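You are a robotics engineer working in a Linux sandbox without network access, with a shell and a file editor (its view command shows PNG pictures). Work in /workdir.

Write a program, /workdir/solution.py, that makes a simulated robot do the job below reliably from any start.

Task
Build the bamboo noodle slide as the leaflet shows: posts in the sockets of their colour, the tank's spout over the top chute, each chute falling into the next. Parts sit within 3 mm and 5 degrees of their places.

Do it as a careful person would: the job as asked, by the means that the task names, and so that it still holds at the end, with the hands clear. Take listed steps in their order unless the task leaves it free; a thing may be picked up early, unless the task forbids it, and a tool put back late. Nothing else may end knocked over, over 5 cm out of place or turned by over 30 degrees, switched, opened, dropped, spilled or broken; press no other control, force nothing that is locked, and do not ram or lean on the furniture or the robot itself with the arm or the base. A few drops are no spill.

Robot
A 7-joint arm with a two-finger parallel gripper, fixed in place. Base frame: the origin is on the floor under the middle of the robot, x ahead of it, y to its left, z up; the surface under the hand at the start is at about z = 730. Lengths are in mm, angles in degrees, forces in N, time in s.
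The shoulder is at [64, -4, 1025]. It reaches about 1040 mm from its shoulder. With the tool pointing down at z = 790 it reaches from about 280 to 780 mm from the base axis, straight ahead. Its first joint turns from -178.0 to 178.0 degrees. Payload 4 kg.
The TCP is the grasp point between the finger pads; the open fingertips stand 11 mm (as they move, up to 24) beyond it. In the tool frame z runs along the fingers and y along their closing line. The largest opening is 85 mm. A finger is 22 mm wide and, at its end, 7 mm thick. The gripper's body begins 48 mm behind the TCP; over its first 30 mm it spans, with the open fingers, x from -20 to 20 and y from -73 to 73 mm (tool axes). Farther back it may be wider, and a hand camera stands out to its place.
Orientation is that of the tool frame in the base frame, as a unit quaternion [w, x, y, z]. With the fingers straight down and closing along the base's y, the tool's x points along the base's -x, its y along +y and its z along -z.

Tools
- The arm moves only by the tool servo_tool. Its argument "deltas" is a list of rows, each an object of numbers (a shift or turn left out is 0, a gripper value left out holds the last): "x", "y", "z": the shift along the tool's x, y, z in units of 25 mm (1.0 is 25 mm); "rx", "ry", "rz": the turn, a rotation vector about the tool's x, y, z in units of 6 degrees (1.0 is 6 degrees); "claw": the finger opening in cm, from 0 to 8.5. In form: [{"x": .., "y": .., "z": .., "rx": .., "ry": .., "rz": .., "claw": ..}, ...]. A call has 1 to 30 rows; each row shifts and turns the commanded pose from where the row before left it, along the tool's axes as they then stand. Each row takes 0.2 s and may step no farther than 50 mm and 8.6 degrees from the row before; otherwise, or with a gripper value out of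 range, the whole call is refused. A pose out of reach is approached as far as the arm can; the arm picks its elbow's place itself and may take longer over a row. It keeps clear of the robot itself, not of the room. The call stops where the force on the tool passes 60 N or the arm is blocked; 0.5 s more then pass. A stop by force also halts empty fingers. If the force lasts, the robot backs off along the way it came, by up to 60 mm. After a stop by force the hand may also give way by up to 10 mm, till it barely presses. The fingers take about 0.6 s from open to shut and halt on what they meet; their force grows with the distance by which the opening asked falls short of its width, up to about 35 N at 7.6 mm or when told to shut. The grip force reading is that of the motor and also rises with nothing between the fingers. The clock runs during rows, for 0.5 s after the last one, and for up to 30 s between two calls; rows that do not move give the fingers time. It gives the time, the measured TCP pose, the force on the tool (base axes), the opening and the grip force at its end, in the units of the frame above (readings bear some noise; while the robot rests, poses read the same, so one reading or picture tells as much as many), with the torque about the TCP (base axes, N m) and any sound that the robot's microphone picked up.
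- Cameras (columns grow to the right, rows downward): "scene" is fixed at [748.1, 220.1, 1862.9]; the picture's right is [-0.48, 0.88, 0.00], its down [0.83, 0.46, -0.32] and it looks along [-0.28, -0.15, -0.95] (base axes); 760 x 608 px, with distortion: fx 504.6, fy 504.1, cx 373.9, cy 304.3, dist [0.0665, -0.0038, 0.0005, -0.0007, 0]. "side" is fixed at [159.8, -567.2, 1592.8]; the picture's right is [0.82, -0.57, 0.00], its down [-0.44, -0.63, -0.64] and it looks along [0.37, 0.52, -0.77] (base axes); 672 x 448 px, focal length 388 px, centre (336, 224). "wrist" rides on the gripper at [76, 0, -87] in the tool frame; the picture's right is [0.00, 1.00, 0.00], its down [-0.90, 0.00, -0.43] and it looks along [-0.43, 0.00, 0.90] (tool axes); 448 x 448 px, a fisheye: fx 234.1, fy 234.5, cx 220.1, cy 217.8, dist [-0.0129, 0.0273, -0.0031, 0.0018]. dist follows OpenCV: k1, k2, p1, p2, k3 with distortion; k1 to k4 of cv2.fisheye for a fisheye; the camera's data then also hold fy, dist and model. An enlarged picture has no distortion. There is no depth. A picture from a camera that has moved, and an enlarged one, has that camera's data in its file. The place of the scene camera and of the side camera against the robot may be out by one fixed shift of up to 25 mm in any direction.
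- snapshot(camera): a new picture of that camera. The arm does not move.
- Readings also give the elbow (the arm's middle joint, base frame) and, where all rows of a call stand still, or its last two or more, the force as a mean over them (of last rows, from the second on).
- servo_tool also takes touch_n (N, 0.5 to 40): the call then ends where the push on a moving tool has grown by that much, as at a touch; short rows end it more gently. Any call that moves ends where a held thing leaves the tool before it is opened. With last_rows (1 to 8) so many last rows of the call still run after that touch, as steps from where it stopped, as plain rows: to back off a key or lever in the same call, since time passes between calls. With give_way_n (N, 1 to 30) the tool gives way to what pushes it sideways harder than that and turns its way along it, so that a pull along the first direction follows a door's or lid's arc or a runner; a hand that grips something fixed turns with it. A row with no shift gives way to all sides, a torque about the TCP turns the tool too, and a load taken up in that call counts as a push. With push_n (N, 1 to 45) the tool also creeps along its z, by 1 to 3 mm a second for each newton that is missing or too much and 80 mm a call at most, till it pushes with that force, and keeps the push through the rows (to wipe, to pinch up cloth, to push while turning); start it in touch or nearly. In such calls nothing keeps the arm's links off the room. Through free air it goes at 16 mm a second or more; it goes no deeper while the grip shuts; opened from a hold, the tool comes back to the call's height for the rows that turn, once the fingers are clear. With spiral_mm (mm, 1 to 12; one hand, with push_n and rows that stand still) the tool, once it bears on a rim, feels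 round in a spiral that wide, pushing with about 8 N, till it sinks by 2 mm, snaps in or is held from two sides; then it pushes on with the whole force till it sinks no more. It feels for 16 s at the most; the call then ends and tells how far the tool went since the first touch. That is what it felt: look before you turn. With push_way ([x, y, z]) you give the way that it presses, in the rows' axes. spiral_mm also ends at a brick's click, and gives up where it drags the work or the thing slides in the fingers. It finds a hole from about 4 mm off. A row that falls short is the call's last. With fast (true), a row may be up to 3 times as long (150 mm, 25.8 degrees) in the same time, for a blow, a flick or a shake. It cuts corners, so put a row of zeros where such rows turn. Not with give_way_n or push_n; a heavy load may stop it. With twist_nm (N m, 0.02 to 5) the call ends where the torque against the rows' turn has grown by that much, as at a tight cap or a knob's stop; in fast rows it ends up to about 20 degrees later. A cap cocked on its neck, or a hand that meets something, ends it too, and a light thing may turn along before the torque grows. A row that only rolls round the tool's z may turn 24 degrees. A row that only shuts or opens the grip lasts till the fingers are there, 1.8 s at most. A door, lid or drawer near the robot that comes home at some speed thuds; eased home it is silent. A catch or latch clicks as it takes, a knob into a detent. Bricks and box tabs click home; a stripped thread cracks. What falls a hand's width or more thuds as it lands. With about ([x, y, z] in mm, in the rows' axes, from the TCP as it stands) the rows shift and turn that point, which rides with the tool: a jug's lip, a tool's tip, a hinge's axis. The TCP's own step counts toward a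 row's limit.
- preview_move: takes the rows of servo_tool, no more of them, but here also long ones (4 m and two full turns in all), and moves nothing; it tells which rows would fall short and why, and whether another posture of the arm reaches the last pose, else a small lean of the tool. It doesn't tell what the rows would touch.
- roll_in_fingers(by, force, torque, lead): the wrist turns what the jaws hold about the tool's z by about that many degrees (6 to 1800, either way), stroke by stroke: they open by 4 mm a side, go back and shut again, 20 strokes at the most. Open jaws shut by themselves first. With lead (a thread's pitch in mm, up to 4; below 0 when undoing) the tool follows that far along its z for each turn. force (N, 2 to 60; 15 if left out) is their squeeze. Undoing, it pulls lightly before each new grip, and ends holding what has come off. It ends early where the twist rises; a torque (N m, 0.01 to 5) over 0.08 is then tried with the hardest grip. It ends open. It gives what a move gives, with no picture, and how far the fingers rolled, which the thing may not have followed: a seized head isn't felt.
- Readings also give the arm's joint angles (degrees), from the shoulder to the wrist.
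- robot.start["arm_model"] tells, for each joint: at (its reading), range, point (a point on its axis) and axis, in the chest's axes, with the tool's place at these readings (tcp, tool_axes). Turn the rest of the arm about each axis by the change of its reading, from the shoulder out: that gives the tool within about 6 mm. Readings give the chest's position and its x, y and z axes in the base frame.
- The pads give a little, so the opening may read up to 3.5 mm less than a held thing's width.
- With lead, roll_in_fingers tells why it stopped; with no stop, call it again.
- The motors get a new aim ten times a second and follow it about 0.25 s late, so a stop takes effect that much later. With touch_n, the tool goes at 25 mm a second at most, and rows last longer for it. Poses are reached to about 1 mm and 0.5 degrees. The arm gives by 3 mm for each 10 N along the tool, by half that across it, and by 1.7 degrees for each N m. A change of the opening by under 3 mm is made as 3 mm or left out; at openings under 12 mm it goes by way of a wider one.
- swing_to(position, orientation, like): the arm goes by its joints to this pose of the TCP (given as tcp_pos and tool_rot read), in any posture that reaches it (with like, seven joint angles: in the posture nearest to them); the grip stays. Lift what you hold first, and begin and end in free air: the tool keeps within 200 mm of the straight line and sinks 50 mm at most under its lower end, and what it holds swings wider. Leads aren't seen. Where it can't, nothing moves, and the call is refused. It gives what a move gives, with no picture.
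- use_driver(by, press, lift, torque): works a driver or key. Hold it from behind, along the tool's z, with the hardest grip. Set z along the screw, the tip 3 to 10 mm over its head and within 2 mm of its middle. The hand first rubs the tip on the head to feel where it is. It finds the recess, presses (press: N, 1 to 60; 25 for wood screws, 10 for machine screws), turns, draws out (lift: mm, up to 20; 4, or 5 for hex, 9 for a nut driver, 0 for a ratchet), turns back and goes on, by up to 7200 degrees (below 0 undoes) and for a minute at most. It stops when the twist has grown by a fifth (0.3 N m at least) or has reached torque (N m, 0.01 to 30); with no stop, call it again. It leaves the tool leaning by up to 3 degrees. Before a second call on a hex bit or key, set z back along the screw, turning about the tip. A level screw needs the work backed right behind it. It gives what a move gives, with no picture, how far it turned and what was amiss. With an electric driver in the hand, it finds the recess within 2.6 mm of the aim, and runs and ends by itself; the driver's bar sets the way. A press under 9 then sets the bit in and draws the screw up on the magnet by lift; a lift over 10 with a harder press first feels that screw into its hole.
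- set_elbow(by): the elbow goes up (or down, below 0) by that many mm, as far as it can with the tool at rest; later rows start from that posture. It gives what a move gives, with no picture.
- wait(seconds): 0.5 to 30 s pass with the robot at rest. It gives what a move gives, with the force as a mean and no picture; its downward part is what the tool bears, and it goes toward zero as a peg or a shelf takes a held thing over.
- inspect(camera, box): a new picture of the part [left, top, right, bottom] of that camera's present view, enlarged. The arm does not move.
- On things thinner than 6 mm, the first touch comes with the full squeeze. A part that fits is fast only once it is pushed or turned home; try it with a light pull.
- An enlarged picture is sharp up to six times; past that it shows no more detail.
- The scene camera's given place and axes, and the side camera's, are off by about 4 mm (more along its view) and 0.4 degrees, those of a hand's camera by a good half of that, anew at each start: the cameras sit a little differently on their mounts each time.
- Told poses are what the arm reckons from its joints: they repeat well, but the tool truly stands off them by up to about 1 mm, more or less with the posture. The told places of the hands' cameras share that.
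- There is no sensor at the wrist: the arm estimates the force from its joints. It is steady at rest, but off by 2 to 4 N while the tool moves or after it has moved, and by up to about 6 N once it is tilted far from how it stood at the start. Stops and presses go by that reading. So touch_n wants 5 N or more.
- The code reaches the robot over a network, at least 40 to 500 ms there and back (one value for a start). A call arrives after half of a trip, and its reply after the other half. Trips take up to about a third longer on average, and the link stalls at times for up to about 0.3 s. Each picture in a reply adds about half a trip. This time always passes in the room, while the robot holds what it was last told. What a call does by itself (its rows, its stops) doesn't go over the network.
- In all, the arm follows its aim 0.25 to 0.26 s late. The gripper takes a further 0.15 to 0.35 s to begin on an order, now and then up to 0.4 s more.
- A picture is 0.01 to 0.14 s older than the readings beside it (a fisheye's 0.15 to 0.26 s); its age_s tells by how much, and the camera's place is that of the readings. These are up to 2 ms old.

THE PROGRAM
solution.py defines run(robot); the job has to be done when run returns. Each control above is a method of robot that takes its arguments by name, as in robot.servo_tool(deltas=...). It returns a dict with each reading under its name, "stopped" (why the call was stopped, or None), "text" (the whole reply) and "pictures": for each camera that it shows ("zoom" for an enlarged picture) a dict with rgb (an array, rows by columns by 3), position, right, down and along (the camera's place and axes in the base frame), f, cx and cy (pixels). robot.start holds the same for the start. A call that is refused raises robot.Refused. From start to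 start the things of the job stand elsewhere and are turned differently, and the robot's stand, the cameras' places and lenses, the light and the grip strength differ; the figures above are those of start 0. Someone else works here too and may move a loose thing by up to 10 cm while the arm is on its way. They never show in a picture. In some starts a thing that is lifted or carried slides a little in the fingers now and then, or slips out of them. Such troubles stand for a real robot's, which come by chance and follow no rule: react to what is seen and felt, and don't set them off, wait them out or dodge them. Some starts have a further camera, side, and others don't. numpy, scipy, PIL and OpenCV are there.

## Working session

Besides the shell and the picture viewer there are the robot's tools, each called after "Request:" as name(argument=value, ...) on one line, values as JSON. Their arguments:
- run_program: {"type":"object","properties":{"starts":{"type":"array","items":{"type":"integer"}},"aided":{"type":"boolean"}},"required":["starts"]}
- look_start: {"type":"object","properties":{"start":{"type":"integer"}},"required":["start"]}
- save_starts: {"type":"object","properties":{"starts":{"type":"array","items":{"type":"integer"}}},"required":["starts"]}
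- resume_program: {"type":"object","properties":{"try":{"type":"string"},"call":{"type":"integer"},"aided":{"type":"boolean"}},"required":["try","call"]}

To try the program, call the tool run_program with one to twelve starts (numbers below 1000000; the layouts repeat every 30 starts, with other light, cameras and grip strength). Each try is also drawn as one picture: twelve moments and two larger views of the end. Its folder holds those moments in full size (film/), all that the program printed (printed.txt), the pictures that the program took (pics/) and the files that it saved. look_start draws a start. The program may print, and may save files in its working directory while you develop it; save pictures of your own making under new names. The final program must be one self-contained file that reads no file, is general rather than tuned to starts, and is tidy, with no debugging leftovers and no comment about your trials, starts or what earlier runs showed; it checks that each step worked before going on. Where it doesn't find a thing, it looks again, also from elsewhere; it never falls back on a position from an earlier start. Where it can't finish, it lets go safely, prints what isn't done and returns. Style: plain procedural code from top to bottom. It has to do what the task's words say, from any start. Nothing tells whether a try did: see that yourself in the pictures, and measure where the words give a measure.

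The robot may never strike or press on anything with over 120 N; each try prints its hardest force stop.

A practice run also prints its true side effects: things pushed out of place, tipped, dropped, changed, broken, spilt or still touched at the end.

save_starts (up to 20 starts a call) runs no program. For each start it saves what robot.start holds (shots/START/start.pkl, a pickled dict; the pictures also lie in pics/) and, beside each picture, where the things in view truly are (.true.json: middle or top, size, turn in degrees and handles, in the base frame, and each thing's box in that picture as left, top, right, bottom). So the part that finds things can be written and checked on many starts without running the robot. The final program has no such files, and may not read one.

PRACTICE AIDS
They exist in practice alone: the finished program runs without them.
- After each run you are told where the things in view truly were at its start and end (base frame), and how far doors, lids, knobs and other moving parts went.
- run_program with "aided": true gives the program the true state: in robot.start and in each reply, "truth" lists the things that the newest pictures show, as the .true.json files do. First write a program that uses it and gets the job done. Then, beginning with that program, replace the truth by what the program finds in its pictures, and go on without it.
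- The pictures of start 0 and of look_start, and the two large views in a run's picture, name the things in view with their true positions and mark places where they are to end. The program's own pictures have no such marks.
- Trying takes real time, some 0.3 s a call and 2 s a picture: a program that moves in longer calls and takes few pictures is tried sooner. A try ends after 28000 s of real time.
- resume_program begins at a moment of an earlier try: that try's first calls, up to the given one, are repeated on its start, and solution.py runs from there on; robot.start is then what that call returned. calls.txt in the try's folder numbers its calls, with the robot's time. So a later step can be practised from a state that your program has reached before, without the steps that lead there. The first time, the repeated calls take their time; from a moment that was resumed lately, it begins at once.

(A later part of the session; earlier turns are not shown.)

```bash
cd /workdir; cat src/g_look.py src/h_task.py
```

```text
# ---------------------------------------------------------------- going and looking

SURVEY = [(azimuth, 430) for azimuth in (-60, -32, -2, 30, 62)] + [(azimuth, 690) for azimuth in (48, 25, 3, -19, -41)]
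SURVEY_HEIGHT = 520
THERE = 0.25  # the least score of a thing that hasn't moved
SLID = 6  # a shift in the fingers, in mm or degrees, that calls for a new plan


def check_grip(cell):
    if cell.held and cell.gap < cell.grasp.width / 2:
        part, cell.held = cell.held, None
        cell.things = [other for other in cell.things if other is not part]
        raise RuntimeError(f"the {part.kind} has slipped out")


def check_arrival(cell, arrived):
    if not arrived:
        pause(cell, 1)
        check_grip(cell)
        raise RuntimeError("the hand met something")


def go(cell, pose, step=40):
    """Move straight through free air."""
    if max(apart(cell.aim, pose)) > 0.2:
        check_arrival(cell, move(cell, pose, step))


def cross(cell, pose):
    """Go by the joints, in pieces short enough for the arm to swing."""
    leg, pieces = by_joints(cell.aim, pose), 1 + int(abs(joints_at(pose) - joints_at(cell.aim))[:3].max() / 55)
    for share in np.arange(1, pieces + 1) / pieces:
        try:
            check_arrival(cell, swing(cell, leg(share)))
        except cell.robot.Refused:
            check_arrival(cell, follow(cell, steps(by_joints(cell.aim, leg(share)), 40)))


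def look(cell, points=None):
    """A view of the hand camera, enlarged about the points or else as wide as it goes."""
    pause(cell)
    check_grip(cell)
    if cell.held:
        cell.held.pose = cell.tool @ cell.grip
    lens, centre, half = cell.robot.start["pictures"]["wrist"], np.full(2, 224), 160
    if points is not None:
        local = apply(inv(cell.tool @ CAMERA), points)
        pixels = unit(local[:, :2]) * np.arctan2(norm(local[:, :2], axis=1), local[:, 2])[:, None] * lens["f"]
        pixels = np.clip(pixels + [lens["cx"], lens["cy"]], [60, 45], [388, 330])
        half = np.clip(np.ptp(pixels, axis=0).max() / 2 + 15, 45, 140)
        centre = np.clip((pixels.min(0) + pixels.max(0)) / 2, np.array([50, 35]) + half, 398 - half)
    box = np.r_[centre - half, centre + half].round().astype(int).tolist()
    return as_view(cell.robot.inspect(camera="wrist", box=box)["pictures"]["zoom"], cell.tool, cell.gap)


def points_of(part):
    return apply(part.pose, model(part.kind).cloud[::3])


def on_table(part):
    return points_of(part)[:, 2].min() < TABLE + 3


def refit(cell, part, views, doubt=6.0):
    """Fit a thing that rests on the table or on other things."""
    spins = 1e-4 if part.kind in ROUND and abs(part.pose[2, 2]) > 0.9 else 1
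    if on_table(part):
        return fit(cell, part, views, ON_TABLE * [1, 1, 1, 1, 1, spins], doubt=doubt)
    starts = [part.pose]
    if part.kind == "flag":  # it has play in its socket
        starts += [part.pose @ turn("z", way) @ turn("y", 3) @ turn("z", spin - way)
                   for way in range(0, 360, 60) for spin in (0, 12, -12)]
    return fit_from(cell, part, views, [(pose, (3, 3, 1, 2, 2, 3 * spins)) for pose in starts])


def sight_held(cell):
    """Look at the part in the fingers, where it may have slid along the pads, swung or rolled.

    Gives the view, and the larger of the distance and the angle by which the part has shifted.
    """
    part, hinge = cell.held, cell.grasp.hinge
    points = apply(cell.tool @ cell.grip, model(part.kind).cloud)
    view = look(cell, np.vstack([points, points - [0, 0, 15]]))
    square = cell.tool @ inv(cell.grasp.pose) @ hinge
    slip = inv(square) @ part.pose @ hinge
    pitch, _, roll = Rotation.from_matrix(slip[:3, :3]).as_euler("YZX", degrees=True)
    down = unit(-square[2, :3] * [1, 0, 1])

    def slid(drop, aside, swung):
        place = slip[:3, 3] * [1, 0, 1] + drop * down + aside * np.cross(down, [0, 1, 0])
        return square @ shift(*place) @ turn("y", pitch + swung) @ turn("x", roll) @ inv(hinge)

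    starts = [(slid(*way), (4, 0.6, 4, 5, 4, 0.2)) for way in product((0, 12, 24, 36), (0, -12, 12), (0, -15, 15, -30, 30))]
    fit_from(cell, part, [view], [(slid(0, 0, 0), (1.2, 0.6, 1.2, 1.5, 1.2, 0.2))] + starts, hinge)
    if part.score < THERE:
        part.pose = slid(0, 0, 0)
    cell.grip = inv(cell.tool) @ part.pose
    return view, max(apart(slid(0, 0, 0) @ hinge, part.pose @ hinge))


def unseen(part):
    return part.score < THERE and part.edges > 30


def check_around(cell, view, place):
    """Make sure that the loose things near a place are where they were."""
    for part in cell.things:
        if part.step is None and part is not cell.held and norm((points_of(part) - place)[:, :2], axis=1).min() < 180:
            before = part.pose
            refit(cell, part, [view])
            part.pose = before
            if unseen(part):
                raise RuntimeError(f"the {part.kind} isn't where it was")


def travel(cell, goal, check=True):
    """Go to a pose, up, across and down unless it is near, with a look at what stands there before going down.

    Tells whether it got there: it stays up if its load has shifted in the fingers.
    """
    distance, degrees = apart(cell.aim, goal)
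    down = [goal]
    if distance > 130 or degrees > 25 or leg_clearance(cell, obstacles(cell, cell.held), straight(cell.aim, goal)) < 5:
        up, (top, *down) = route(cell, goal)
        for pose in up:
            go(cell, pose)
        cross(cell, top)
        if check:
            if cell.held and sight_held(cell)[1] > SLID:
                return False
            check_around(cell, look(cell), goal[:3, 3])
    for pose in down:
        go(cell, pose)
    return True


def calibrate(cell):
    """Find how the camera sits on its mount, from views of the board with the hand turned round."""
    centre, views = middle(cell.board), []
    azimuth = angle(centre[1], centre[0] - SHOULDER[0])
    for height, rolls in (280, (-120, 0, 120)), (110, (120, 0, -120)):
        for roll in rolls:
            pose = shift(*centre[:2], TABLE + BOARD_TOP + height) @ turn("z", azimuth + 180 + roll) @ DOWN
            leg = by_joints(cell.aim, pose)
            if leg_clearance(cell, obstacles(cell), leg) > 25 and apart(cell.aim, pose)[0] < 250:
                cross(cell, pose)
            elif joint_room(pose) > 0 and clearance(obstacles(cell), pose, cell.gap) > 25:
                travel(cell, pose, False)
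            else:
                continue
            views.append(look(cell, apply(cell.board.pose, model("board").cloud)))
    for doubt in 8, 3:
        fit(cell, cell.board, views, doubt=doubt, mount_spread=np.array([3, 3, 3, 0.4, 0.4, 0.4]))


def rise(cell, height):
    for pose in way_up(cell, obstacles(cell), cell.aim, height)[0] if cell.things else [raised(cell.aim, height)]:
        go(cell, pose)


def survey_views(cell, spots):
    """Views straight down on the table from high above everything."""
    poses = [looking_down(*spot, SURVEY_HEIGHT) for spot in spots]
    rise(cell, max(poses[0][2, 3], cell.aim[2, 3]))
    set_gap(cell, 85)
    views = []
    for pose in poses:
        cross(cell, pose)
        views.append(look(cell, apply(pose @ CAMERA, np.array([[-250, -250, 520], [250, 250, 520]]))))
    return views


def misfit(part, seat):
    """How far a part is from its seat, as a share of what is allowed. Heights are seen less well than places."""
    offset, centre = inv(seat) @ part.pose, model(part.kind).middle * [0, 0, 1]
    tilt = angle(norm(offset[:2, 2]), offset[2, 2]) if part.kind in ROUND else apart(seat, part.pose)[1]
    most = 1.8 if part.kind == "tub" else 4.5  # a tub with one side on its ring leans but little
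    return max(norm((apply(offset, centre) - centre) / [3, 3, 4]), tilt / most)


def check_built(cell, views):
    """Count parts that are seen to be off their seats, and all that rests on them, as loose again."""
    for number, step in enumerate(STEPS):
        part, seat = placed(cell, number), cell.board.pose @ step.pose
        if not part:
            continue
        part.pose = seat
        if part.kind in ROUND and any(number in STEPS[other.step].on for other in cell.things if other.step):
            continue  # what it carries tells more about it
        yaws, spin = ((0,), 1e-3) if part.kind in ROUND else ((0, *range(-170, 180, 20)), 10)
        fit_from(cell, part, views, [(seat @ turn("z", yaw), (3, 3, 1, 2, 2, spin)) for yaw in yaws])
        if part.edges < 80 or part.score > THERE and misfit(part, seat) < 1.5:
            part.pose = seat
            if all(placed(cell, below) for below in step.on):
                continue
        elif part.score < THERE:
            cell.things = [other for other in cell.things if other is not part]
        part.step = None


def find_board(cell, views):
    """Make sure of the board's place; what is built goes with it."""
    if cell.board and refit(cell, cell.board, views) > FOUND:
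        return True
    known, cell.things = [part for part in cell.things if part is not cell.board], []
    lost, first = search(cell, ["board"], views, 1), not cell.board
    cell.board = cell.board if lost else cell.things[0]
    cell.things = known + [cell.board] * bool(cell.board)
    if first and not lost:
        calibrate(cell)
    return not lost


def survey(cell):
    """Look the whole table over: keep what is still where it was, and search for the rest."""
    views, found = [], False
    for spots in SURVEY, [(azimuth + 11, radius + 50) for azimuth, radius in SURVEY]:
        views += survey_views(cell, spots)
        found = find_board(cell, views)
        if found:
            cell.things = [part for part in cell.things if part is cell.board or part.step is not None or refit(cell, part, views) > FOUND]
            check_built(cell, views)
            missing = ["board", "leaflet"] + [step.kind for step in STEPS]
            for part in cell.things:
                missing.remove(part.kind)
            missing = search(cell, search(cell, missing, views), views, 15, True)
            for level in 8, BOARD_TOP + 5, BOARD_TOP + 25:
                missing = search(cell, [kind for kind in missing if kind in DEPTH], views, 8, True, level)
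            if not missing:
                break
    if not found:
        raise RuntimeError("the board isn't to be seen")
    if cell.table is None:  # the table reaches at least as far as the things on it
        cell.table = ConvexHull(obstacles(cell)[:, :2]).equations


# ---------------------------------------------------------------- taking and placing

def close_in(cell, part, grasp):
    """Go to the part, look at it again, go down over it and shut the fingers."""
    set_gap(cell, grasp.width + SPARE)
    travel(cell, part.pose @ grasp.pose @ shift(z=-APPROACH))
    before = part.pose
    if refit(cell, part, [look(cell, points_of(part))], doubt=8) < 0.3 or apart(before, part.pose)[0] > 8:
        raise RuntimeError(f"the {part.kind} isn't where it was")
    tool = part.pose @ grasp.pose
    go(cell, tool @ shift(z=-30), 15)
    pause(cell)
    if not move(cell, tool, 5, touch_n=8) and apart(cell.tool, tool)[0] > 2:
        go(cell, tool @ shift(z=-APPROACH), 15)
        raise RuntimeError(f"the hand met something at the {part.kind}")
    set_gap(cell, 0)
    cell.held, cell.grasp, cell.grip = part, grasp, inv(cell.tool) @ part.pose
    if abs(cell.gap - grasp.width) > 4:
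        release(cell, part.pose)
        raise RuntimeError(f"the grip on the {part.kind} is wrong")


def release(cell, pose):
    """Open the fingers and draw them back from the part, which is left at the pose."""
    cell.held.pose, cell.held = pose, None
    set_gap(cell, max(cell.gap, cell.grasp.width) + SPARE)
    go(cell, cell.aim @ shift(z=-APPROACH), 15)


def lower(cell, goal, depth):
    """Bring the held part down to the goal by touch. Gives how far above it the part stops."""
    tool = goal @ inv(cell.grip)
    go(cell, shift(z=cell.aim[2, 3] - tool[2, 3]) @ tool, 15)
    for height, step in (depth + 18, 5), (-3.5, 3), (-14, 3):
        free = move(cell, shift(z=height) @ tool, step, touch_n=12)
        if not free or height < 0 and cell.tool[2, 3] - tool[2, 3] > height + 0.5:
            break
        pause(cell)
    if depth and 2.5 < cell.tool[2, 3] - tool[2, 3] < depth + 6:  # it has met a rim, so feel round for the way in
        note(cell, cell.robot.servo_tool(deltas=[{}] * 3, push_n=14, spiral_mm=4, push_way=(-cell.tool[2, :3]).tolist()))
    pause(cell)
    check_grip(cell)
    return cell.tool[2, 3] - tool[2, 3]


def take(cell, job):
    """Lift the job's part. If it slides as it is lifted off the table, it is put back."""
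    part = job.part
    part.pose = job.take @ inv(job.grasp.pose)
    close_in(cell, part, job.grasp)
    start, lying = part.pose, on_table(part)
    go(cell, shift(z=LIFT + (0 if lying else DEPTH[part.kind])) @ cell.aim, 12)
    if (sight_held(cell)[1] > 2 * SLID or unseen(part)) and lying:
        lower(cell, start, 0)
        release(cell, start)
        raise RuntimeError(f"the {part.kind} has slid in the fingers")


def sight_seat(cell, step, views):
    """The pose that a step's part is to have, by the board and by the parts that are to carry it."""
    level, seat = cell.board.pose, cell.board.pose @ step.pose
    fit(cell, cell.board, views, np.array([3, 3, 0.5, 0.05, 0.05, 0.3]), shift(*seat[:3, 3]))
    board, cell.board.pose = cell.board.pose, level
    if cell.board.edges < 60:
        board = level
    elif cell.board.score < THERE:
        raise RuntimeError("the board isn't where it was")
    offsets = []
    for number in step.on:
        support, top = placed(cell, number), np.array([0, 0, model(STEPS[number].kind).high[2]])
        support.pose = board @ STEPS[number].pose
        expected = apply(support.pose, top)
        fit(cell, support, views, np.array([3, 3, 0.5, 0.3, 0.3, 0.001 if support.kind in ROUND else 2]), shift(*expected))
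        if support.edges > 40:
            if support.score < THERE:
                raise RuntimeError(f"the {support.kind} isn't in its place")
            offsets.append(apply(support.pose, top) - expected)
    return shift(*np.mean(offsets or [np.zeros(3)], 0)) @ board @ step.pose


def vantage(cell, tool):
    """A clear pose beside this one, from which the camera sees past the held part."""
    points, side = obstacles(cell, cell.held), unit(tool[:3, 1] * [1, 1, 0])
    ahead = np.cross(side, [0, 0, -1])
    poses = [shift(*side * aside + ahead * back) @ tool for back in (-45, 0) for aside in (60, -60, 35, -35, 0)]
    enough = min(15, leg_clearance(cell, points, straight(tool, tool)) - 3)
    return max(poses, key=lambda pose: min(leg_clearance(cell, points, straight(pose, tool)), enough) + min(joint_room(pose), 3))


def stand_for(cell, goal):
    """The cost and the tool's pose with which the part, as it is held now, can be set at the goal."""
    kind, grasp = cell.held.kind, SimpleNamespace(pose=inv(cell.grip), width=cell.grasp.width)
    return best_stand(obstacles(cell, cell.held), goal, grasp, yaws_for(kind, goal), DEPTH[kind] + LIFT)


def put(cell, goal, step=None):
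    """Set the held part down at the goal: the seat of a step, or a place on the table. Gives where it should be then."""
    part = cell.held
    depth = DEPTH[part.kind] if step else 0
    for _ in range(4):
        tool = stand_for(cell, goal)[1]
        if tool is None:
            raise RuntimeError(f"the {part.kind} is held too awry")
        seat = tool @ cell.grip
        if not travel(cell, vantage(cell, shift(z=depth + LIFT) @ tool) if step else shift(z=APPROACH) @ tool):
            continue
        view, shifted = sight_held(cell)
        if shifted > SLID:
            continue
        if step and unseen(part):
            raise RuntimeError(f"the {part.kind} isn't where it was in the fingers")
        if step:
            views = [view, look(cell, apply(goal, model(part.kind).cloud * [1.3, 1.3, 0]))]
            seat = sight_seat(cell, step, views) @ inv(goal) @ seat
        if -8 < lower(cell, seat, depth) < max(4, depth / 2) or not step:
            release(cell, cell.tool @ cell.grip if step else seat)
            return seat
        go(cell, shift(z=depth + LIFT) @ seat @ inv(cell.grip), 10)
    raise RuntimeError(f"the {part.kind} doesn't go in")


def put_aside(cell):
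    """Set the held part down at a free place."""
    pause(cell)
    check_grip(cell)
    part, upward = cell.held, (cell.tool @ cell.grip)[2, :3]
    for rest in sorted(rests(part.kind, True), key=lambda rest: -rest[2, :3] @ upward):
        for pose in free_places(cell, part, rest):
            if stand_for(cell, pose)[0] < HARD:
                put(cell, pose)
                return
    raise RuntimeError(f"there is no place for the {part.kind}")


def check_seen(cell, part):
    if refit(cell, part, [look(cell, points_of(part))]) < THERE:
        raise RuntimeError(f"the {part.kind} isn't where it was put")


def nudge(cell, kind):
    """Push a part that can't be taken where it lies a little way into the open."""
    for part in [part for part in cell.things if part.kind == kind and part.step is None]:
        poses = plan_nudge(cell, part)
        if poses:
            set_gap(cell, 0)
            travel(cell, poses[0] @ shift(z=-APPROACH))
            if move(cell, poses[0], 5, touch_n=8):
                move(cell, poses[1], 3, touch_n=8)
            go(cell, cell.aim @ shift(z=-APPROACH), 15)
            return


def trim_flag(cell, flag, goal):
    """Turn the flag in its socket by its tip, stroke by stroke, till it stands upright and points the right way.

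    Its foot is pushed toward the cloth's side of the socket, where the wall keeps it from leaning over.
    """
    propped = shift(-2, 0, 160) @ turn("y", -3.5) @ shift(z=-160)
    proppings = 0
    for _ in range(9):
        offset = inv(flag.pose) @ goal
        degrees = angle(offset[1, 0], offset[0, 0])
        proppings += abs(degrees) < 2.5
        if abs(degrees) < 2.5 and (misfit(flag, goal) < 0.8 or proppings > 3):
            return
        grasp, stroke = plan_twist(cell, flag, degrees)
        close_in(cell, flag, grasp)
        poses = steps(lambda share: goal @ turn("z", share * stroke - degrees) @ inv(cell.grip), 10)
        poses.append(poses[-1] @ cell.grip @ propped @ inv(cell.grip))
        follow(cell, poses)
        release(cell, goal @ turn("z", stroke - degrees))
        check_seen(cell, flag)
    raise RuntimeError("the flag doesn't stay turned")


def do_step(cell, number):
    """Do the next job toward a step, and mark its part once that is seen to sit right."""
    step = STEPS[number]
    goal = cell.board.pose @ step.pose
    near = [part for part in cell.things if part.kind == step.kind and part.step is None and apart(part.pose, goal)[0] < 5]
    if near and step.kind == "flag":
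        trim_flag(cell, near[0], goal)
        near[0].step = number
    elif near and misfit(near[0], goal) < 0.8:
        near[0].step = number
    else:
        job = plan_step(cell, step.kind, goal)
        if job.cost == np.inf:
            nudge(cell, step.kind)
            raise RuntimeError(f"the {step.kind} can't be taken to its place from where it was")
        take(cell, job)
        seat = put(cell, job.goal, step if job.goal is goal else None)
        check_seen(cell, job.part)
        if job.goal is goal and step.kind != "flag":
            if misfit(job.part, seat) > 1:
                raise RuntimeError(f"the {step.kind} doesn't sit right")
            job.part.step = number


def give_up(cell):
    """Set down what is held, wherever the hand is if need be, and draw the hand clear."""
    try:
        if cell.held:
            move(cell, shift(z=TABLE - cell.aim[2, 3]) @ cell.aim, 5, touch_n=8)
            release(cell, cell.tool @ cell.grip)
        rise(cell, max(cell.aim[2, 3], TABLE + 400))
    except (RuntimeError, cell.robot.Refused) as trouble:
        print(f"The hand isn't clear: {trouble}.")
    print("Not done:", ", ".join(f"{STEPS[number].kind} (step {number + 1})" for number in open_steps(cell)) or "the last check")


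def run(robot):
    cell = SimpleNamespace(robot=robot, things=[], board=None, table=None, mount=np.eye(4), held=None, grip=None)
    note(cell, robot.start)
    cell.aim = cell.tool
    build(cell, True)


def build(cell, unsure):
    troubles = []
    for _ in range(80):
        try:
            if cell.held:
                put_aside(cell)
            if unsure or not open_steps(cell):
                survey(cell)
            if not open_steps(cell):
                print("The noodle slide is built.")
                return
            unsure = False
            do_step(cell, open_steps(cell)[0])
        except (RuntimeError, cell.robot.Refused) as trouble:
            print(f"Looking again, since {trouble}.")
            unsure = True
            troubles.append((len(open_steps(cell)), str(trouble)))
            if len(troubles) == 20 or troubles.count(troubles[-1]) == 4:
                break
    give_up(cell)
```

```bash
cd /workdir; cat src/dev_hooks.py src/dev_exp.py off.py lg.py sub.py; ls runs | tail -30
```

```text
# ---- development hooks
import time, pickle, sys, traceback
np.set_printoptions(precision=2, suppress=True, linewidth=200)
DEV = SimpleNamespace(quiet=0, looks=[], truth=None, calls=0, clock=0, t0=time.time(), cell=None)
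_KIND={'noodle slide board':'board','short bamboo post':'red','medium bamboo post':'yellow','long bamboo post':'blue','tank bamboo post':'white','bamboo chute':'chute','bamboo water tank':'tank','tank lid':'lid','catch tub':'tub','bamboo sieve':'sieve','dipping cup':'cup'}
_print=print
def log(*a):
    with open('log.txt','a') as f: _print(f'[{DEV.calls} {DEV.clock:.0f}s]', *a, file=f)
def print(*a,**k): log('PRINT',*a); _print(f'[{DEV.calls}]',*a,**k)
def _state(cell):
    return dict(things=[(p.kind,p.pose,p.step) for p in cell.things], mount=cell.mount, tool=cell.tool, gap=cell.gap,
                held=next((i for i,p in enumerate(cell.things) if p is cell.held),None), grip=getattr(cell,'grip',None),
                extra={k:v for k,v in vars(cell).items() if k in ('grasp','table')}, calls=DEV.calls)
class _Robot:
    def __init__(s, r): s.r=r; s.start=r.start; s.Refused=r.Refused
    def __getattr__(s, n):
        f=getattr(s.r,n)
        def call(**k):
            DEV.calls+=1
            try: r=f(**k)
            except s.Refused as e:
                log('REFUSED',n,e); raise
            DEV.clock=r.get('clock',DEV.clock) or DEV.clock
            if r.get('truth'): DEV.truth=r['truth']
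            if r.get('stopped'): log('  stop',n,r['stopped'][:48],r.get('force'),r.get('tcp_pos'))
            t=r.get('text','')
            with open('trace.txt','a') as o: _print(DEV.calls,n,r.get('tcp_pos'),r.get('force'),r.get('finger_gap'),r.get('grip_force'),r.get('joint angles'),k.get('box',''),file=o)
            if 'spiral_mm' in k: log('  SPIRAL',' | '.join(t.splitlines()[:2])[:330],r.get('force'),r.get('tcp_pos'))
            for l in t.splitlines():
                if 'sound' in l.lower() or 'heard' in l.lower(): log('  SOUND',l)
            return r
        return call
def _wrap(name, before=None, after=None, quiet=False):
    f=globals()[name]
    def g(*a, **k):
        x=before(*a, **k) if before else None
        DEV.quiet+=quiet
        try: r=f(*a, **k)
        finally: DEV.quiet-=quiet
        if after: after(r, x, *a, **k)
        return r
    globals()[name]=g
def _after_fit(r, before, cell, part, views, *a, **k):
    if DEV.quiet: return
    c=shift(*apply(before,model(part.kind).middle))
    d=to_vector(inv(c)@part.pose@inv(before)@c)
    log(f'   fit {part.kind} {r:.2f} n{part.edges} d',d,'at',part.pose[:3,3])
def _after_look(r, x, cell, *a, **k):
    DEV.looks.append(_state(cell)); pickle.dump(DEV.looks,open('looks.pkl','wb'))
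def _before_step(cell, number):
    log('==== STEP',number,STEPS[number].kind, f'real {time.time()-DEV.t0:.0f}')
    pickle.dump(_state(cell),open(f'state_{DEV.calls}.pkl','wb'))
def _after_survey(r,x,cell,*a,**k):
    log('mount',to_vector(cell.mount))
    for p in cell.things: log('  ',p.kind,p.step,round(p.score,2),p.pose[:3,3],round(angle(p.pose[1,0],p.pose[0,0])),round(p.pose[2,2],2))
def _before_take(cell,job):
    log('take',job.part.kind,job.part.pose[:3,3],'cost',round(job.cost,1),'tilt',round(np.degrees(np.arccos(-job.take[2,2]))),'joints',joints_at(job.take).round(0),'goal',job.goal[:3,3],'w',round(job.grasp.width,1))
_wrap('fit', lambda cell,part,*a,**k: part.pose, _after_fit)
def _after_from(r, x, cell, part, views, starts, *a):
    if DEV.quiet: return
    starts=[starts[0][0]]; c=shift(*apply(starts[0],model(part.kind).middle))
    log(f'   fits {part.kind} {r:.2f} n{part.edges} d',to_vector(inv(c)@part.pose@inv(starts[0])@c),'at',part.pose[:3,3])
_wrap('fit_from', after=_after_from, quiet=True)
_wrap('sight_held', after=lambda r,x,cell: log('  slip',round(r[1],1),round(cell.held.score,2),to_vector(inv(cell.grasp.hinge)@cell.grasp.pose@cell.grip@cell.grasp.hinge)[:5],cell.gap))
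_wrap('search', after=lambda r,x,*a,**k: log('search missing',r), quiet=True)
_wrap('look', after=_after_look)
_wrap('do_step', _before_step)
_wrap('survey', after=_after_survey)
_wrap('take', _before_take)
_wrap('close_in', after=lambda r,x,cell,part,grasp: log('  gripped',cell.gap,'off',to_vector(inv(part.pose@grasp.pose)@cell.tool),'j3',cell.elbow_turn))
_wrap('lower', after=lambda r,x,cell,goal,*a: log('  lowered',round(r,2),'off',to_vector(inv(goal@inv(cell.grip))@cell.tool),'force',cell.force,'j3',cell.elbow_turn))
_wrap('misfit', after=lambda r,x,part,seat: log('  misfit',round(r,2),to_vector(inv(seat)@part.pose)))
_wrap('plan_step', lambda *a: time.time(), lambda r,t,*a: log('planned in',round(time.time()-t,1)))
_wrap('plan_twist', after=lambda r,x,cell,flag,d: log('twist',round(d,1),r[1],'tilt',round(np.degrees(np.arccos(-r[0].pose[2,2])))))
_wrap('plan_nudge', after=lambda r,x,cell,part: log('NUDGE',part.kind,r and (r[0][:3,3],r[1][:3,3])))
_wrap('put_aside', lambda *a: log('PUT ASIDE'))
_run=run
def run(robot):
    try: _run(_Robot(robot))
    except Exception: traceback.print_exc(file=sys.stdout)
    log('END', f'real {time.time()-DEV.t0:.0f}')

def build(cell, unsure, _build=build):
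    first = np.array(cell.robot.start['tcp_pos'])
    if norm(first - [379.8, 321.1, 1019.3]) < 1:
        _seat = sight_seat
        rng = np.random.default_rng(0)
        def offset_seat(cell, step, views):
            a = rng.uniform(0, 6.28); log('OFFSET', 2.5 * np.cos(a), 2.5 * np.sin(a))
            return shift(2.5 * np.cos(a), 2.5 * np.sin(a)) @ _seat(cell, step, views)
        globals()['sight_seat'] = offset_seat
        globals()['misfit'] = lambda part, seat, f=misfit: f(part, min((cell.board.pose @ s.pose for s in STEPS if s.kind == part.kind), key=lambda p: apart(p, seat)[0]))
        return _build(cell, unsure)
    survey(cell)
    _grasps = grasps
    for name, y, z, roll, deep in [('A', 46.3, 28.5, 0, 0), ('B', 46.1, 27.3, 0, 0), ('C', 46.3, 30.2, 22, 7), ('D', 46.2, 30, 12, 5), ('E', 46.3, 29.3, 0, 0)]:
        gs = [SimpleNamespace(cost=0, width=12, pose=shift(0, y, z) @ turn('x', -roll) @ turn('z', spin) @ DOWN @ inv(shift(z=fingertip(12) - deep))) for spin in (0, 180)]
        globals()['grasps'] = lambda kind: gs if kind == 'sieve' else _grasps(kind)
        log('OPTION', name)
        try:
            sieve = next(p for p in cell.things if p.kind == 'sieve')
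            take(cell, plan(cell, sieve, sieve.pose))
            home = cell.aim
            for k in range(3):
                follow(cell, [shift(*d) @ home for d in [(0, 0, 20), (0, 25, 30), (0, 0, 0), (25, 0, 25), (0, 0, 0), (0, -25, 25), (0, 0, 0)]])
                pause(cell, 7)
                sight_held(cell, [look(cell, apply(cell.tool @ cell.grip, model('sieve').cloud))])
            seat = shift(*sieve.pose[:2, 3], TABLE) @ turn('z', angle(sieve.pose[1, 0], sieve.pose[0, 0]))
            lower(cell, seat, 0); release(cell, seat); check_seen(cell, sieve)
        except RuntimeError as e:
            print(name, e); cell.held = None; survey(cell)
import glob,json,sys,time,pickle,os
exec(''.join(open(f).read() for f in sorted(glob.glob('/workdir/src/[a-z]_*.py'))))
np.set_printoptions(precision=2,suppress=True,linewidth=200)
def loadv(f,gap=85):
    c=json.load(open(f[:-4]+'.json')); c['rgb']=cv2.imread(f)[:,:,::-1].copy()
    v=as_view(c,np.eye(4),gap); v=as_view(c,v.told@inv(CAMERA),gap); v.rgb=c['rgb']; v.file=f; return v
KIND={'noodle slide board':'board','short bamboo post':'red','medium bamboo post':'yellow','long bamboo post':'blue','tank bamboo post':'white','bamboo chute':'chute','bamboo water tank':'tank','tank lid':'lid','catch tub':'tub','bamboo sieve':'sieve','dipping cup':'cup'}
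def truth(s):
    out=[]
    for f in sorted(glob.glob(f'/workdir/shots/{s%30}/pics/*.true.json')):
        for t in json.load(open(f))['things']:
            if t['name'] not in KIND: continue
            k=KIND[t['name']]; P=shift(*t['centre'][:2],TABLE)@turn('z',t['yaw'])
            if k=='tank': P=P@shift(-17)
            if not any(o.kind==k and norm(o.pose[:3,3]-P[:3,3])<5 for o in out): out.append(thing(k,P))
    return out
def draw(cell,v,parts,s=2):
    im=cv2.resize(v.rgb[:,:,::-1],None,fx=s,fy=s,interpolation=cv2.INTER_CUBIC)
    for p in parts:
        e=outline(cell,p,v)
        if not e: continue
        o,l=match(v,e,1.5); g=l*np.exp(-0.5*(o/1.3)**2)
        for u,q in zip(e.pixels,g): cv2.circle(im,tuple(np.round((u+0.5)*s-0.5).astype(int).tolist()),1,(255,255,0) if q>0.5 else (255,0,255),-1)
    return im
def sheet(ims,cols,f='pics/m1.png'):
    ims=list(ims); ims+= [0*ims[0]]*(-len(ims)%cols)
    cv2.imwrite('/workdir/'+f,np.vstack([np.hstack(ims[i:i+cols]) for i in range(0,len(ims),cols)]))
def yaw(P): return angle(P[1,0],P[0,0])
def looks(run):
    L=pickle.load(open(f'/workdir/runs/{run}/looks.pkl','rb')); F=sorted(glob.glob(f'/workdir/runs/{run}/pics/*zoom.png'),key=lambda f:int(os.path.basename(f).split('_')[0]))
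    assert len(L)==len(F),(len(L),len(F))
    return list(zip(L,F))
def restore(st,f=None):
    cell=SimpleNamespace(mount=st['mount'],things=[],tool=st['tool'],aim=st['tool'],gap=st['gap'],grip=st['grip'],**st['extra'])
    for k,P,n in st['things']:
        cell.things.append(thing(k,P)); cell.things[-1].step=n
    cell.board=next((p for p in cell.things if p.kind=='board'),None); cell.held=None if st['held'] is None else cell.things[st['held']]
    if cell.held: cell.held.pose=cell.tool@cell.grip
    if f is None: return cell
    c=json.load(open(f[:-4]+'.json')); c['rgb']=cv2.imread(f)[:,:,::-1].copy()
    v=as_view(c,st['tool'],st['gap']); v.rgb=c['rgb']; v.file=f; v.calls=st['calls']
    return cell,v
def show(run,calls,cols=3,s=1.5,overlay=True):
    ims=[]
    for st,f in looks(run):
        if st['calls'] in calls:
            cell,v=restore(st,f); im=draw(cell,v,cell.things if overlay else [],s); cv2.putText(im,f"{run} {st['calls']}",(5,20),0,0.6,(255,255,255),2); ims.append(im)
    return ims
import sys,re
run,a,b=sys.argv[1],int(sys.argv[2]),int(sys.argv[3]); pat=sys.argv[4] if len(sys.argv)>4 else None
for l in open(f'/workdir/runs/{run}/log.txt'):
    m=re.match(r'\[(\d+) ',l)
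    if m and a<=int(m.group(1))<=b:
        l=re.sub(r'\s+',' ',l.rstrip()).replace('[ ','[').replace(' ]',']').replace('-0. ','0 ').replace(' 0. ',' 0 ')
        if pat and not re.search(pat,l): continue
        if not pat and re.match(r'\[\d+ \d+s\] \w+ (None|\d+) ',l) and 'lowered' not in l and 'twist' not in l: continue
        print(re.sub("was asked; the commanded.*got","",l)[:170])
def sub(f,*pairs):
    s=open('/workdir/src/'+f).read()
    for a,b in pairs:
        assert s.count(a)==1,(f,a,s.count(a)); s=s.replace(a,b)
    open('/workdir/src/'+f,'w').write(s)
012_start2
012_start7
013_start0
013_start2
014_start0
014_start2
014_start3
014_start7
015_start0
015_start3
015_start7
016_start0
016_start3
016_start7
017_start0
017_start1
017_start2
017_start3
017_start4
017_start5
017_start6
017_start7
018_start0
018_start10
018_start11
018_start12
018_start13
018_start3
018_start8
018_start9
```

```bash
cd /workdir; for s in 0 3 8 9 10 11 12 13; do echo "== $s"; grep -E "PRINT|SOUND|END" runs/018_start$s/log.txt | cut -c1-150; done
```

```text
== 0
[240 394s] PRINT Looking again, since the red isn't where it was.
[311 520s] PRINT Looking again, since the red is held too awry.
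[395 667s] PRINT Looking again, since the red doesn't sit right.
[933 1490s] PRINT The noodle slide is built.
[933 1490s] END real 1483
== 3
[102 237s] PRINT Looking again, since the cup has slipped out.
[104 240s] PRINT Looking again, since the hand met something.
[856 1622s] PRINT The noodle slide is built.
[856 1622s] END real 1497
== 8
[75 184s] PRINT Looking again, since the cup has slid in the fingers.
[114 247s] PRINT Looking again, since the cup isn't where it was.
[355 682s] PRINT Looking again, since the red doesn't sit right.
[859 1633s] PRINT The noodle slide is built.
[859 1633s] END real 1530
== 9
[232 444s] PRINT Looking again, since the red doesn't sit right.
[794 1422s] PRINT The noodle slide is built.
[794 1422s] END real 1385
== 10
[821 1526s] PRINT The noodle slide is built.
[821 1526s] END real 1427
== 11
[767 1443s] PRINT The noodle slide is built.
[767 1443s] END real 1406
== 12
[173 296s] PRINT Looking again, since the grip on the sieve is wrong.
[797 1216s] PRINT The noodle slide is built.
[797 1216s] END real 1212
== 13
[175 348s] PRINT Looking again, since the grip on the sieve is wrong.
[223 422s] PRINT Looking again, since the sieve has slipped out.
[669 1190s]   SOUND heard: thud
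[670 1192s] PRINT Looking again, since the tank has slipped out.
[754 1351s] PRINT Looking again, since the tank isn't where it was in the fingers.
[865 1572s] PRINT Looking again, since the tank isn't where it was put.
[930 1693s] PRINT Looking again, since no tank is to be seen.
[995 1844s] PRINT Looking again, since no tank is to be seen.
[1059 1995s] PRINT Looking again, since no tank is to be seen.
[1124 2146s] PRINT Looking again, since no tank is to be seen.
[1124 2146s] PRINT Not done: tank (step 15), lid (step 16), flag (step 17)
[1124 2146s] END real 3501
```

```bash
cd /workdir; for s in 0 3 8 9 10 11 12; do echo "== $s"; grep -E "STEP 15" -A70 runs/018_start$s/log.txt | grep -E "twist|misfit|lowered|PRINT" | sed 's/  */ /g' | cut -c1-120 | head -14; done
```

```text
== 0
[787 1293s] lowered -0.32 off [ 0.12 -0.08 0.32 0.07 0.06 0.3 ] force [1.4 0.2 4.5] j3 -1.9
[791 1297s] misfit 0.14 [-0.06 -0.25 0.33 0.16 0.59 -0.3 ]
[823 1350s] lowered -0.24 off [ 0.13 -0.52 0.22 0.15 -0.48 -0.21] force [-2.7 -0.6 5.5] j3 -31.4
[827 1354s] twist 136.6 70.0 tilt 6
[844 1379s] twist 67.5 67.5066659176048 tilt 6
[861 1403s] misfit 1.47 [ 1.39 0.17 -0.54 -0.63 2.06 -0.1 ]
[861 1403s] twist 0.1 0.0895065667866358 tilt 0
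[874 1418s] misfit 1.1 [-0.72 1.13 -0.45 0.19 2.78 1. ]
[874 1418s] twist -1.0 -1.0000502644324798 tilt 0
[887 1433s] misfit 0.88 [-0.97 0.73 -0.4 0.09 2.52 0.78]
[887 1433s] twist -0.8 -0.7809525622439154 tilt 0
[900 1447s] misfit 1.07 [-0.83 1.26 -0.48 0.43 2.82 0.88]
[933 1490s] misfit 0.79 [ 2.71 0.4 -0.76 0.91 -0.96 0. ]
== 3
[706 1371s] lowered -0.23 off [ 0.22 -0.17 0.24 -0.04 0.42 -0.02] force [-1.8 -0.3 5.2] j3 -0.6
[710 1376s] misfit 0.23 [-0.17 -0.62 0.06 0.27 0.78 0.02]
[742 1439s] lowered 0.11 off [ 0.13 -0.13 -0.29 -0.18 -0.29 -0.01] force [-0.2 -0.6 2.9] j3 -23.6
[746 1445s] twist 150.7 70.0 tilt 6
[763 1475s] twist 81.3 81.27152105947465 tilt 12
[780 1506s] misfit 0.98 [-1.48 0.71 -0.73 -0.57 2.8 -0.07]
[780 1506s] twist 0.1 0.05947134523836563 tilt 0
[797 1531s] misfit 1.02 [-0.77 0.9 -0.61 -0.4 2.43 0.84]
[797 1531s] twist -0.9 -0.8521441990704834 tilt 0
[810 1550s] misfit 1.13 [-0.73 0.73 -0.61 -0.17 2.82 0.9 ]
[810 1550s] twist -0.9 -0.9035184452425535 tilt 0
[823 1568s] misfit 0.9 [-0.68 0.99 -0.47 0.11 2.28 1.45]
== 8
[739 1417s] lowered -0.69 off [ 0.06 -0.28 0.7 0.04 -0. 0.11] force [-1.3 0.7 6.4] j3 -2.8
[743 1423s] misfit 0.14 [-0.02 0.2 -0.45 -0.1 -0.22 -0.12]
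[775 1491s] lowered -0.74 off [ 0.3 0.1 0.75 0.03 -0.29 0.16] force [-1.5 -0.2 7.7] j3 -20.6
[779 1497s] twist 137.4 70.0 tilt 12
[796 1528s] twist 68.6 68.64676585899971 tilt 12
[813 1558s] misfit 1.33 [ 1.56 0.33 -0.37 0.7 1.7 0.43]
[813 1558s] twist -0.4 -0.4186385131207693 tilt 0
[826 1578s] misfit 0.48 [-1.13 0.12 -0.12 0.5 1.75 0.78]
[859 1633s] misfit 0.42 [-1.15 -0.78 0.59 0.51 1.25 -0. ]
[859 1633s] misfit 0.46 [ 0.02 0.67 0. 1.54 1.42 -0.01]
[859 1633s] misfit 0.14 [-0.37 -0.01 -0.09 0.48 -0.06 -0. ]
[859 1633s] misfit 0.44 [ 0.98 -0.44 -0.98 0.79 -0.57 0.25]
[859 1633s] misfit 0.38 [-0.49 1.21 -0.7 0.61 0.06 0.01]
[859 1633s] misfit 0.24 [ 0.02 0.51 -0.77 0.14 0.13 -0. ]
== 9
[656 1185s] lowered -0.85 off [ 0.39 -0.57 0.79 -0.09 -0.04 -0.13] force [ 0. -1.7 1.9] j3 -3.3
[660 1189s] misfit 0.23 [-0.51 -0.33 -0.49 -0.16 0.1 0.15]
[688 1261s] lowered -0.75 off [ 0.43 0. 0.75 -0.16 -0.26 0.09] force [-0.9 -1. 5.2] j3 -1.9
[724 1320s] lowered 0.76 off [-0.66 -0.03 -0.46 -0.08 -0.18 0.15] force [-1.5 -2.1 5.5] j3 23.0
[728 1325s] twist 105.5 90.0 tilt 12
[745 1351s] twist 15.8 15.794630869643724 tilt 6
[761 1374s] misfit 0.5 [-1.5 -0.08 -0.79 0.33 1.96 0.2 ]
== 10
[626 1196s] lowered -0.8 off [ 0.24 0.08 0.8 0.07 0.23 -0. ] force [0.3 0. 3.2] j3 -2.1
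[630 1202s] misfit 0.17 [-0.19 0.15 -0.31 0.29 0.71 0. ]
[661 1267s] lowered -0.24 off [-0.03 -0.13 0.36 -0.21 -0.22 0.15] force [0. 2.6 3.5] j3 5.2
[665 1272s] twist 135.4 70.0 tilt 12
[682 1300s] twist 65.8 65.84832164603185 tilt 12
[699 1329s] misfit 1.22 [ 1.38 0.32 -0.45 -0.11 1.59 -0.03]
[699 1329s] twist 0.0 0.02534943075788064 tilt 0
[712 1348s] misfit 0.72 [-1.49 0.25 -0.26 0.29 2.6 0.93]
[745 1400s] misfit 0.6 [-1.26 -1.77 -0.36 -0.43 1.06 -0. ]
[745 1400s] misfit 0.58 [ 2.29 -0.27 0.29 -0.38 -1.33 0. ]
[745 1400s] misfit 0.49 [ 1.15 1.18 0.38 0.86 -0.22 -0. ]
[745 1400s] misfit 0.31 [ 0.23 -0.36 1.01 0.28 -1.01 -0.42]
[745 1400s] misfit 0.3 [ 0.15 1.3 -0.1 1.2 -0.59 -0.02]
[745 1400s] misfit 0.28 [-0.27 0.2 -1.08 0.69 0.12 0.1 ]
== 11
[620 1194s] lowered -0.75 off [ 0.6 -0.33 0.63 0.26 0.02 -0.13] force [0. 0.6 8.1] j3 1.4
[624 1200s] misfit 0.18 [ 0.07 0.15 -0.7 -0.04 0.07 0.06]
[654 1268s] lowered -1.34 off [ 1.71 -0.66 0.43 0.07 -0.35 -0.02] force [-1.3 -2.6 6.7] j3 0.1
[658 1274s] twist 167.7 90.0 tilt 12
[675 1304s] twist 77.4 77.44267561053988 tilt 6
[692 1333s] misfit 0.99 [-1.29 0.15 -1. 0.18 2.97 -0.46]
[692 1333s] twist 0.5 0.4683108474569665 tilt 0
[709 1358s] misfit 1.07 [-0.81 0.06 -0.77 -0.28 2.82 1.14]
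[709 1358s] twist -1.1 -1.1471966939357154 tilt 0
[722 1378s] misfit 1.02 [-0.88 -0.24 -0.74 -0.41 2.76 1.06]
[722 1378s] twist -1.1 -1.0684517342269229 tilt 0
[735 1396s] misfit 1.04 [-0.99 0.28 -0.77 0.12 2.89 0.15]
== 12
[659 1002s] lowered -0.73 off [ 0.1 0.12 0.73 -0.16 0.15 -0.18] force [0.1 0.9 3. ] j3 -1.2
[663 1006s] misfit 0.16 [-0.23 0.49 0.08 0.12 0.7 0.18]
[691 1064s] lowered -0.77 off [ 0.16 -0.33 0.77 -0.02 -0.15 -0.09] force [-1.4 0.1 6.4] j3 1.4
[726 1126s] lowered -0.23 off [ 0.02 -0.11 0.27 0.1 -0.47 0.12] force [-0.1 -0.5 8.9] j3 55.6
[730 1130s] twist 106.6 70.0 tilt 6
[747 1153s] twist 37.0 36.99030659611999 tilt 6
[764 1175s] misfit 0.72 [-1.24 0.27 -0.87 0.34 2.35 0.88]
[797 1216s] misfit 0.49 [ 1.28 -1.11 0.77 -0.07 -1.07 0. ]
[797 1216s] misfit 0.47 [-0.82 0.67 0.18 0.49 2.06 -0.01]
```

```bash
cd /workdir; python lg.py 018_start0 236 420 | cut -c1-150 | head -90
```

```text
[237 391s] fit yellow 0.77 n173 d [-1.36 -0.2 0 0 0 0.] at [558.7 532.2 730.]
[237 391s] fit red 0.75 n158 d [-0.21 -0.04 0 0 0 -0.] at [445.56 611.06 730.]
[240 394s] fit red 0.02 n126 d [2.02 -0.49 0 0 0 -0.] at [447.79 610.6 730.]
[240 394s] PRINT Looking again, since the red isn't where it was.
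[274 438s] fit board 0.59 n4876 d [0.24 1.15 0 0 0 0.4] at [432.33 54.55 730.]
[274 438s] fit chute 0.77 n963 d [0.06 0.01 0 0 0 -0.04] at [712.87 213.18 730.]
[274 438s] fit lid 0.74 n349 d [-0.14 -0.06 0 0 0 -0.] at [342.79 -295.58 730.]
[274 438s] fit chute 0.74 n931 d [-0.11 0.28 0 0 0 0.02] at [593.5 390.79 730.]
[274 438s] fit flag 0.76 n519 d [0.11 0 0 0 0 -0.02] at [667.43 -242.63 736.6]
[274 438s] fit chute 0.80 n479 d [-0.4 -0.18 0 0 0 -0.] at [768.14 373.02 730.]
[274 438s] fit yellow 0.63 n356 d [-0.2 -0.01 0 0 0 -0.] at [559.86 532.38 730.]
[274 438s] fit blue 0.61 n292 d [0.04 0.12 0 0 0 0.] at [621.65 524.83 730.]
[274 438s] fit leaflet 0.60 n581 d [0.04 -0.33 0 0. 0 -0.04] at [705.41 -269.72 730.]
[274 438s] fit yellow 0.56 n706 d [-0.04 -0.05 0 0 0. 0.] at [462.37 343.84 730.]
[274 438s] fit tank 0.54 n504 d [-0.1 0.09 0 0 0. 0.03] at [321.33 -380.81 730.]
[274 438s] fit white 0.57 n541 d [0.11 -0.01 0 0 0 -0.] at [374.19 422.18 730.]
[274 438s] fit blue 0.55 n540 d [-0.22 0.03 0 0 0. -0.] at [389.92 323.85 730.]
[274 438s] fit red 0.01 n196 d [-2.22 -1.43 0 0. 0 -0.] at [445.57 609.17 730.]
[274 438s] fits cup 0.50 n269 d [-0.29 -2.07 -0.63 -0.85 -0.83 -0.] at [459.14 96.11 749.38]
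[274 438s] misfit 0.72 [2.42 0.15 -0.62 0.86 -0.81 -0.]
[274 438s] fits cup 0.55 n199 d [0.1 -1.74 0.47 0.39 0.05 -0.] at [442.84 12.53 750.47]
[274 438s] misfit 0.59 [1.58 0.15 0.47 -0.07 0.39 -0.]
[274 438s] fits sieve 0.51 n392 d [0.27 -0.55 -1.09 -0.85 -0.22 -0.] at [360.82 135.65 762.91]
[274 438s] misfit 0.34 [0.78 0.36 -1.09 0.25 -0.85 -0.]
[274 438s] fits red 0.54 n364 d [-0.48 -0.35 -1.4 -0.06 1.03 -0.] at [347.41 -44.62 748.61]
[274 438s] misfit 0.4 [0.43 -0.97 -1.39 -1.02 -0.11 -0.]
[274 438s] search missing []
[274 438s] search missing []
[274 438s] search missing []
[274 438s] search missing []
[274 438s] search missing []
[274 438s] mount [-1.01 -3.41 1.24 0.05 -0.27 0.39]
[274 438s] ==== STEP 5 red real 495
[274 438s] planned in 1.8
[274 438s] take red [499.69 653.28 730.] cost 9.2 tilt 45 joints [66. 62. 74. 80. 25. 74.] goal [352.32 55.69 750.] w 30
[279 457s] fit yellow 0.67 n68 d [-2.3 2.59 0 0 0 0.] at [557.56 534.97 730.]
[279 457s] fit red 0.00 n0 d [0. 0 0 0 0. -0.] at [499.69 653.28 730.]
[282 461s] fit red 0.49 n131 d [-3.64 -0.01 0 0 0. -0.] at [496.05 653.27 730.]
[286 466s] gripped 30.0 off [-0.33 -0.08 0.16 0.28 0.03 0.08] j3 21.1
[289 469s] fits red 0.38 n120 d [1.72 1.4 -1.1 0.8 -1.29 0.01] at [498.93 654.66 763.81]
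[289 469s] slip 2.4 0.38 [-1.22 0.37 -1.73 0.25 -1.54] 30.0
[294 486s] fits red 0.43 n121 d [-0.79 0.51 -0.11 0.55 0.35 -0.05] at [277.78 68.01 961.45]
[294 486s] slip 0.9 0.43 [-1.3 0.46 -2.5 0.2 -2.19] 30.0
[296 490s] fit board 0.58 n140 d [-4.69 -4.74 0 0 0 -1.2] at [427.64 49.81 730.]
[299 493s] fits red 0.40 n121 d [-0.36 -0.35 0.27 0.04 0.09 -0.12] at [277.09 69.15 802.89]
[299 493s] slip 0.6 0.4 [-1.04 0.47 -2.34 0.07 -2.27] 30.0
[301 499s] fit board 0.52 n154 d [-2.58 -2.94 -0.25 0 0 -0.11] at [429.76 51.62 729.76]
[305 506s] stop servo_tool stopped in row 11: the force on the tool changed [1.0, -0.2, 1.3] [357.8, 40.7, 813.1]
[306 514s] stop servo_tool stopped in row 3: it sank and bears again, or is [1.3, 0.3, 0.3] [353.3, 48.2, 806.8]
[306 514s] SPIRAL clock: 514.4 | tcp_pos: [353.3, 48.2, 806.8] [1.3, 0.3, 0.3] [353.3, 48.2, 806.8]
[307 516s] lowered 9.64 off [-12.89 -0.65 -1.22 1.23 -2.04 -0.22] force [1.2 0.3 0.9] j3 -0.9
[311 520s] fits red 0.48 n93 d [-0.42 -0.3 1.07 -17.57 -9.36 -1.39] at [282.84 59.2 805.17]
[311 520s] slip 20.0 0.48 [-0.18 0.5 -3.77 -1.31 17.64] 29.5
[311 520s] PRINT Looking again, since the red is held too awry.
[311 520s] PUT ASIDE
[316 536s] fits red 0.48 n85 d [-0.61 -0.34 0.11 -0.03 0.12 -0.06] at [480.18 -329.07 982.39]
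[316 536s] slip 0.7 0.48 [-0.47 0.61 -3.58 -1.18 17.67] 29.5
[318 540s] fit board 0.42 n136 d [2.15 -2.9 0 0. 0 -0.29] at [434.49 51.65 730.]
[318 540s] fit lid 0.84 n131 d [1.92 0.59 0 0. 0 0.] at [344.71 -294.99 730.]
[318 540s] fit flag 0.77 n43 d [2.95 -1.54 0 0 0. 0.35] at [670.83 -243.97 736.6]
[318 540s] fit tank 0.66 n183 d [1.73 0.34 0 0 0 0.58] at [322.89 -380.47 730.]
[321 544s] fits red 0.55 n85 d [-0.54 -0.26 0.06 0.05 0.11 -0.08] at [479.77 -329.08 805.2]
[321 544s] slip 0.6 0.55 [-0.7 0.53 -3.46 -1.07 17.62] 29.5
[326 552s] lowered -0.36 off [0.01 -0.02 0.41 0.02 0.43 0.1] force [2. 1. 4.9] j3 12.2
[360 595s] fit board 0.59 n4913 d [-0.04 0.01 0 0 0 -0.01] at [432.29 54.56 730.]
[360 595s] fit chute 0.76 n971 d [-0.04 -0.05 0 0 0 0.08] at [712.84 213.13 730.]
[360 595s] fit lid 0.77 n357 d [0.14 0.09 0 0 0 -0.] at [342.93 -295.49 730.]
[360 595s] fit chute 0.72 n930 d [0.11 -0.02 0 0 0 -0.01] at [593.61 390.76 730.]
[360 595s] fit flag 0.77 n519 d [0.23 0.01 0 0 0 0.1] at [667.79 -242.57 736.6]
[360 595s] fit chute 0.77 n477 d [0.2 0.18 0 0 0 -0.02] at [768.34 373.2 730.]
[360 595s] fit yellow 0.58 n352 d [-0.22 0.01 0 0 0 -0.] at [559.64 532.39 730.]
[360 595s] fit blue 0.58 n291 d [-0.18 -0.11 0 0 0 0.] at [621.47 524.72 730.]
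[360 595s] fit leaflet 0.60 n581 d [0.36 -0.13 0 0. 0 0.07] at [705.77 -269.96 730.]
[360 595s] fit yellow 0.55 n706 d [-0.05 0.01 0 0 0. 0.] at [462.32 343.85 730.]
[360 595s] fit tank 0.55 n507 d [-0.04 0.06 0 0 0. -0.01] at [321.3 -380.75 730.]
[360 595s] fit white 0.54 n532 d [0.09 -0.29 0 0 0 0.] at [374.27 421.89 730.]
[360 595s] fit blue 0.53 n543 d [0.01 -0.16 0 0 0. -0.] at [389.93 323.69 730.]
[360 595s] fit red 0.65 n600 d [0.21 -1.32 0 0 0 1.39] at [480.9 -329.81 745.]
[360 595s] fits cup 0.50 n269 d [-0.5 -2.06 -0.67 -1.08 -0.73 0.] at [458.86 96.03 749.34]
[360 595s] misfit 0.73 [2.52 -0.09 -0.66 0.77 -1.05 0.]
[360 595s] fits cup 0.54 n203 d [0.05 -1.86 0.46 0.57 0.2 -0.] at [442.67 12.5 750.47]
[360 595s] misfit 0.63 [1.62 0.03 0.47 -0.22 0.56 -0.]
[360 595s] fits sieve 0.51 n383 d [0.44 -0.46 -1.17 -0.52 -0.43 -0.] at [361.03 135.86 762.83]
[360 595s] misfit 0.36 [0.58 0.59 -1.17 0.45 -0.5 -0.]
[360 595s] fits red 0.50 n376 d [-0.25 -0.44 -1.35 -0.1 1.33 -0.] at [347.43 -44.69 748.66]
[360 595s] misfit 0.38 [0.52 -0.89 -1.34 -1.32 -0.15 -0.]
[360 595s] search missing []
[360 595s] search missing []
[360 595s] search missing []
[360 595s] search missing []
```

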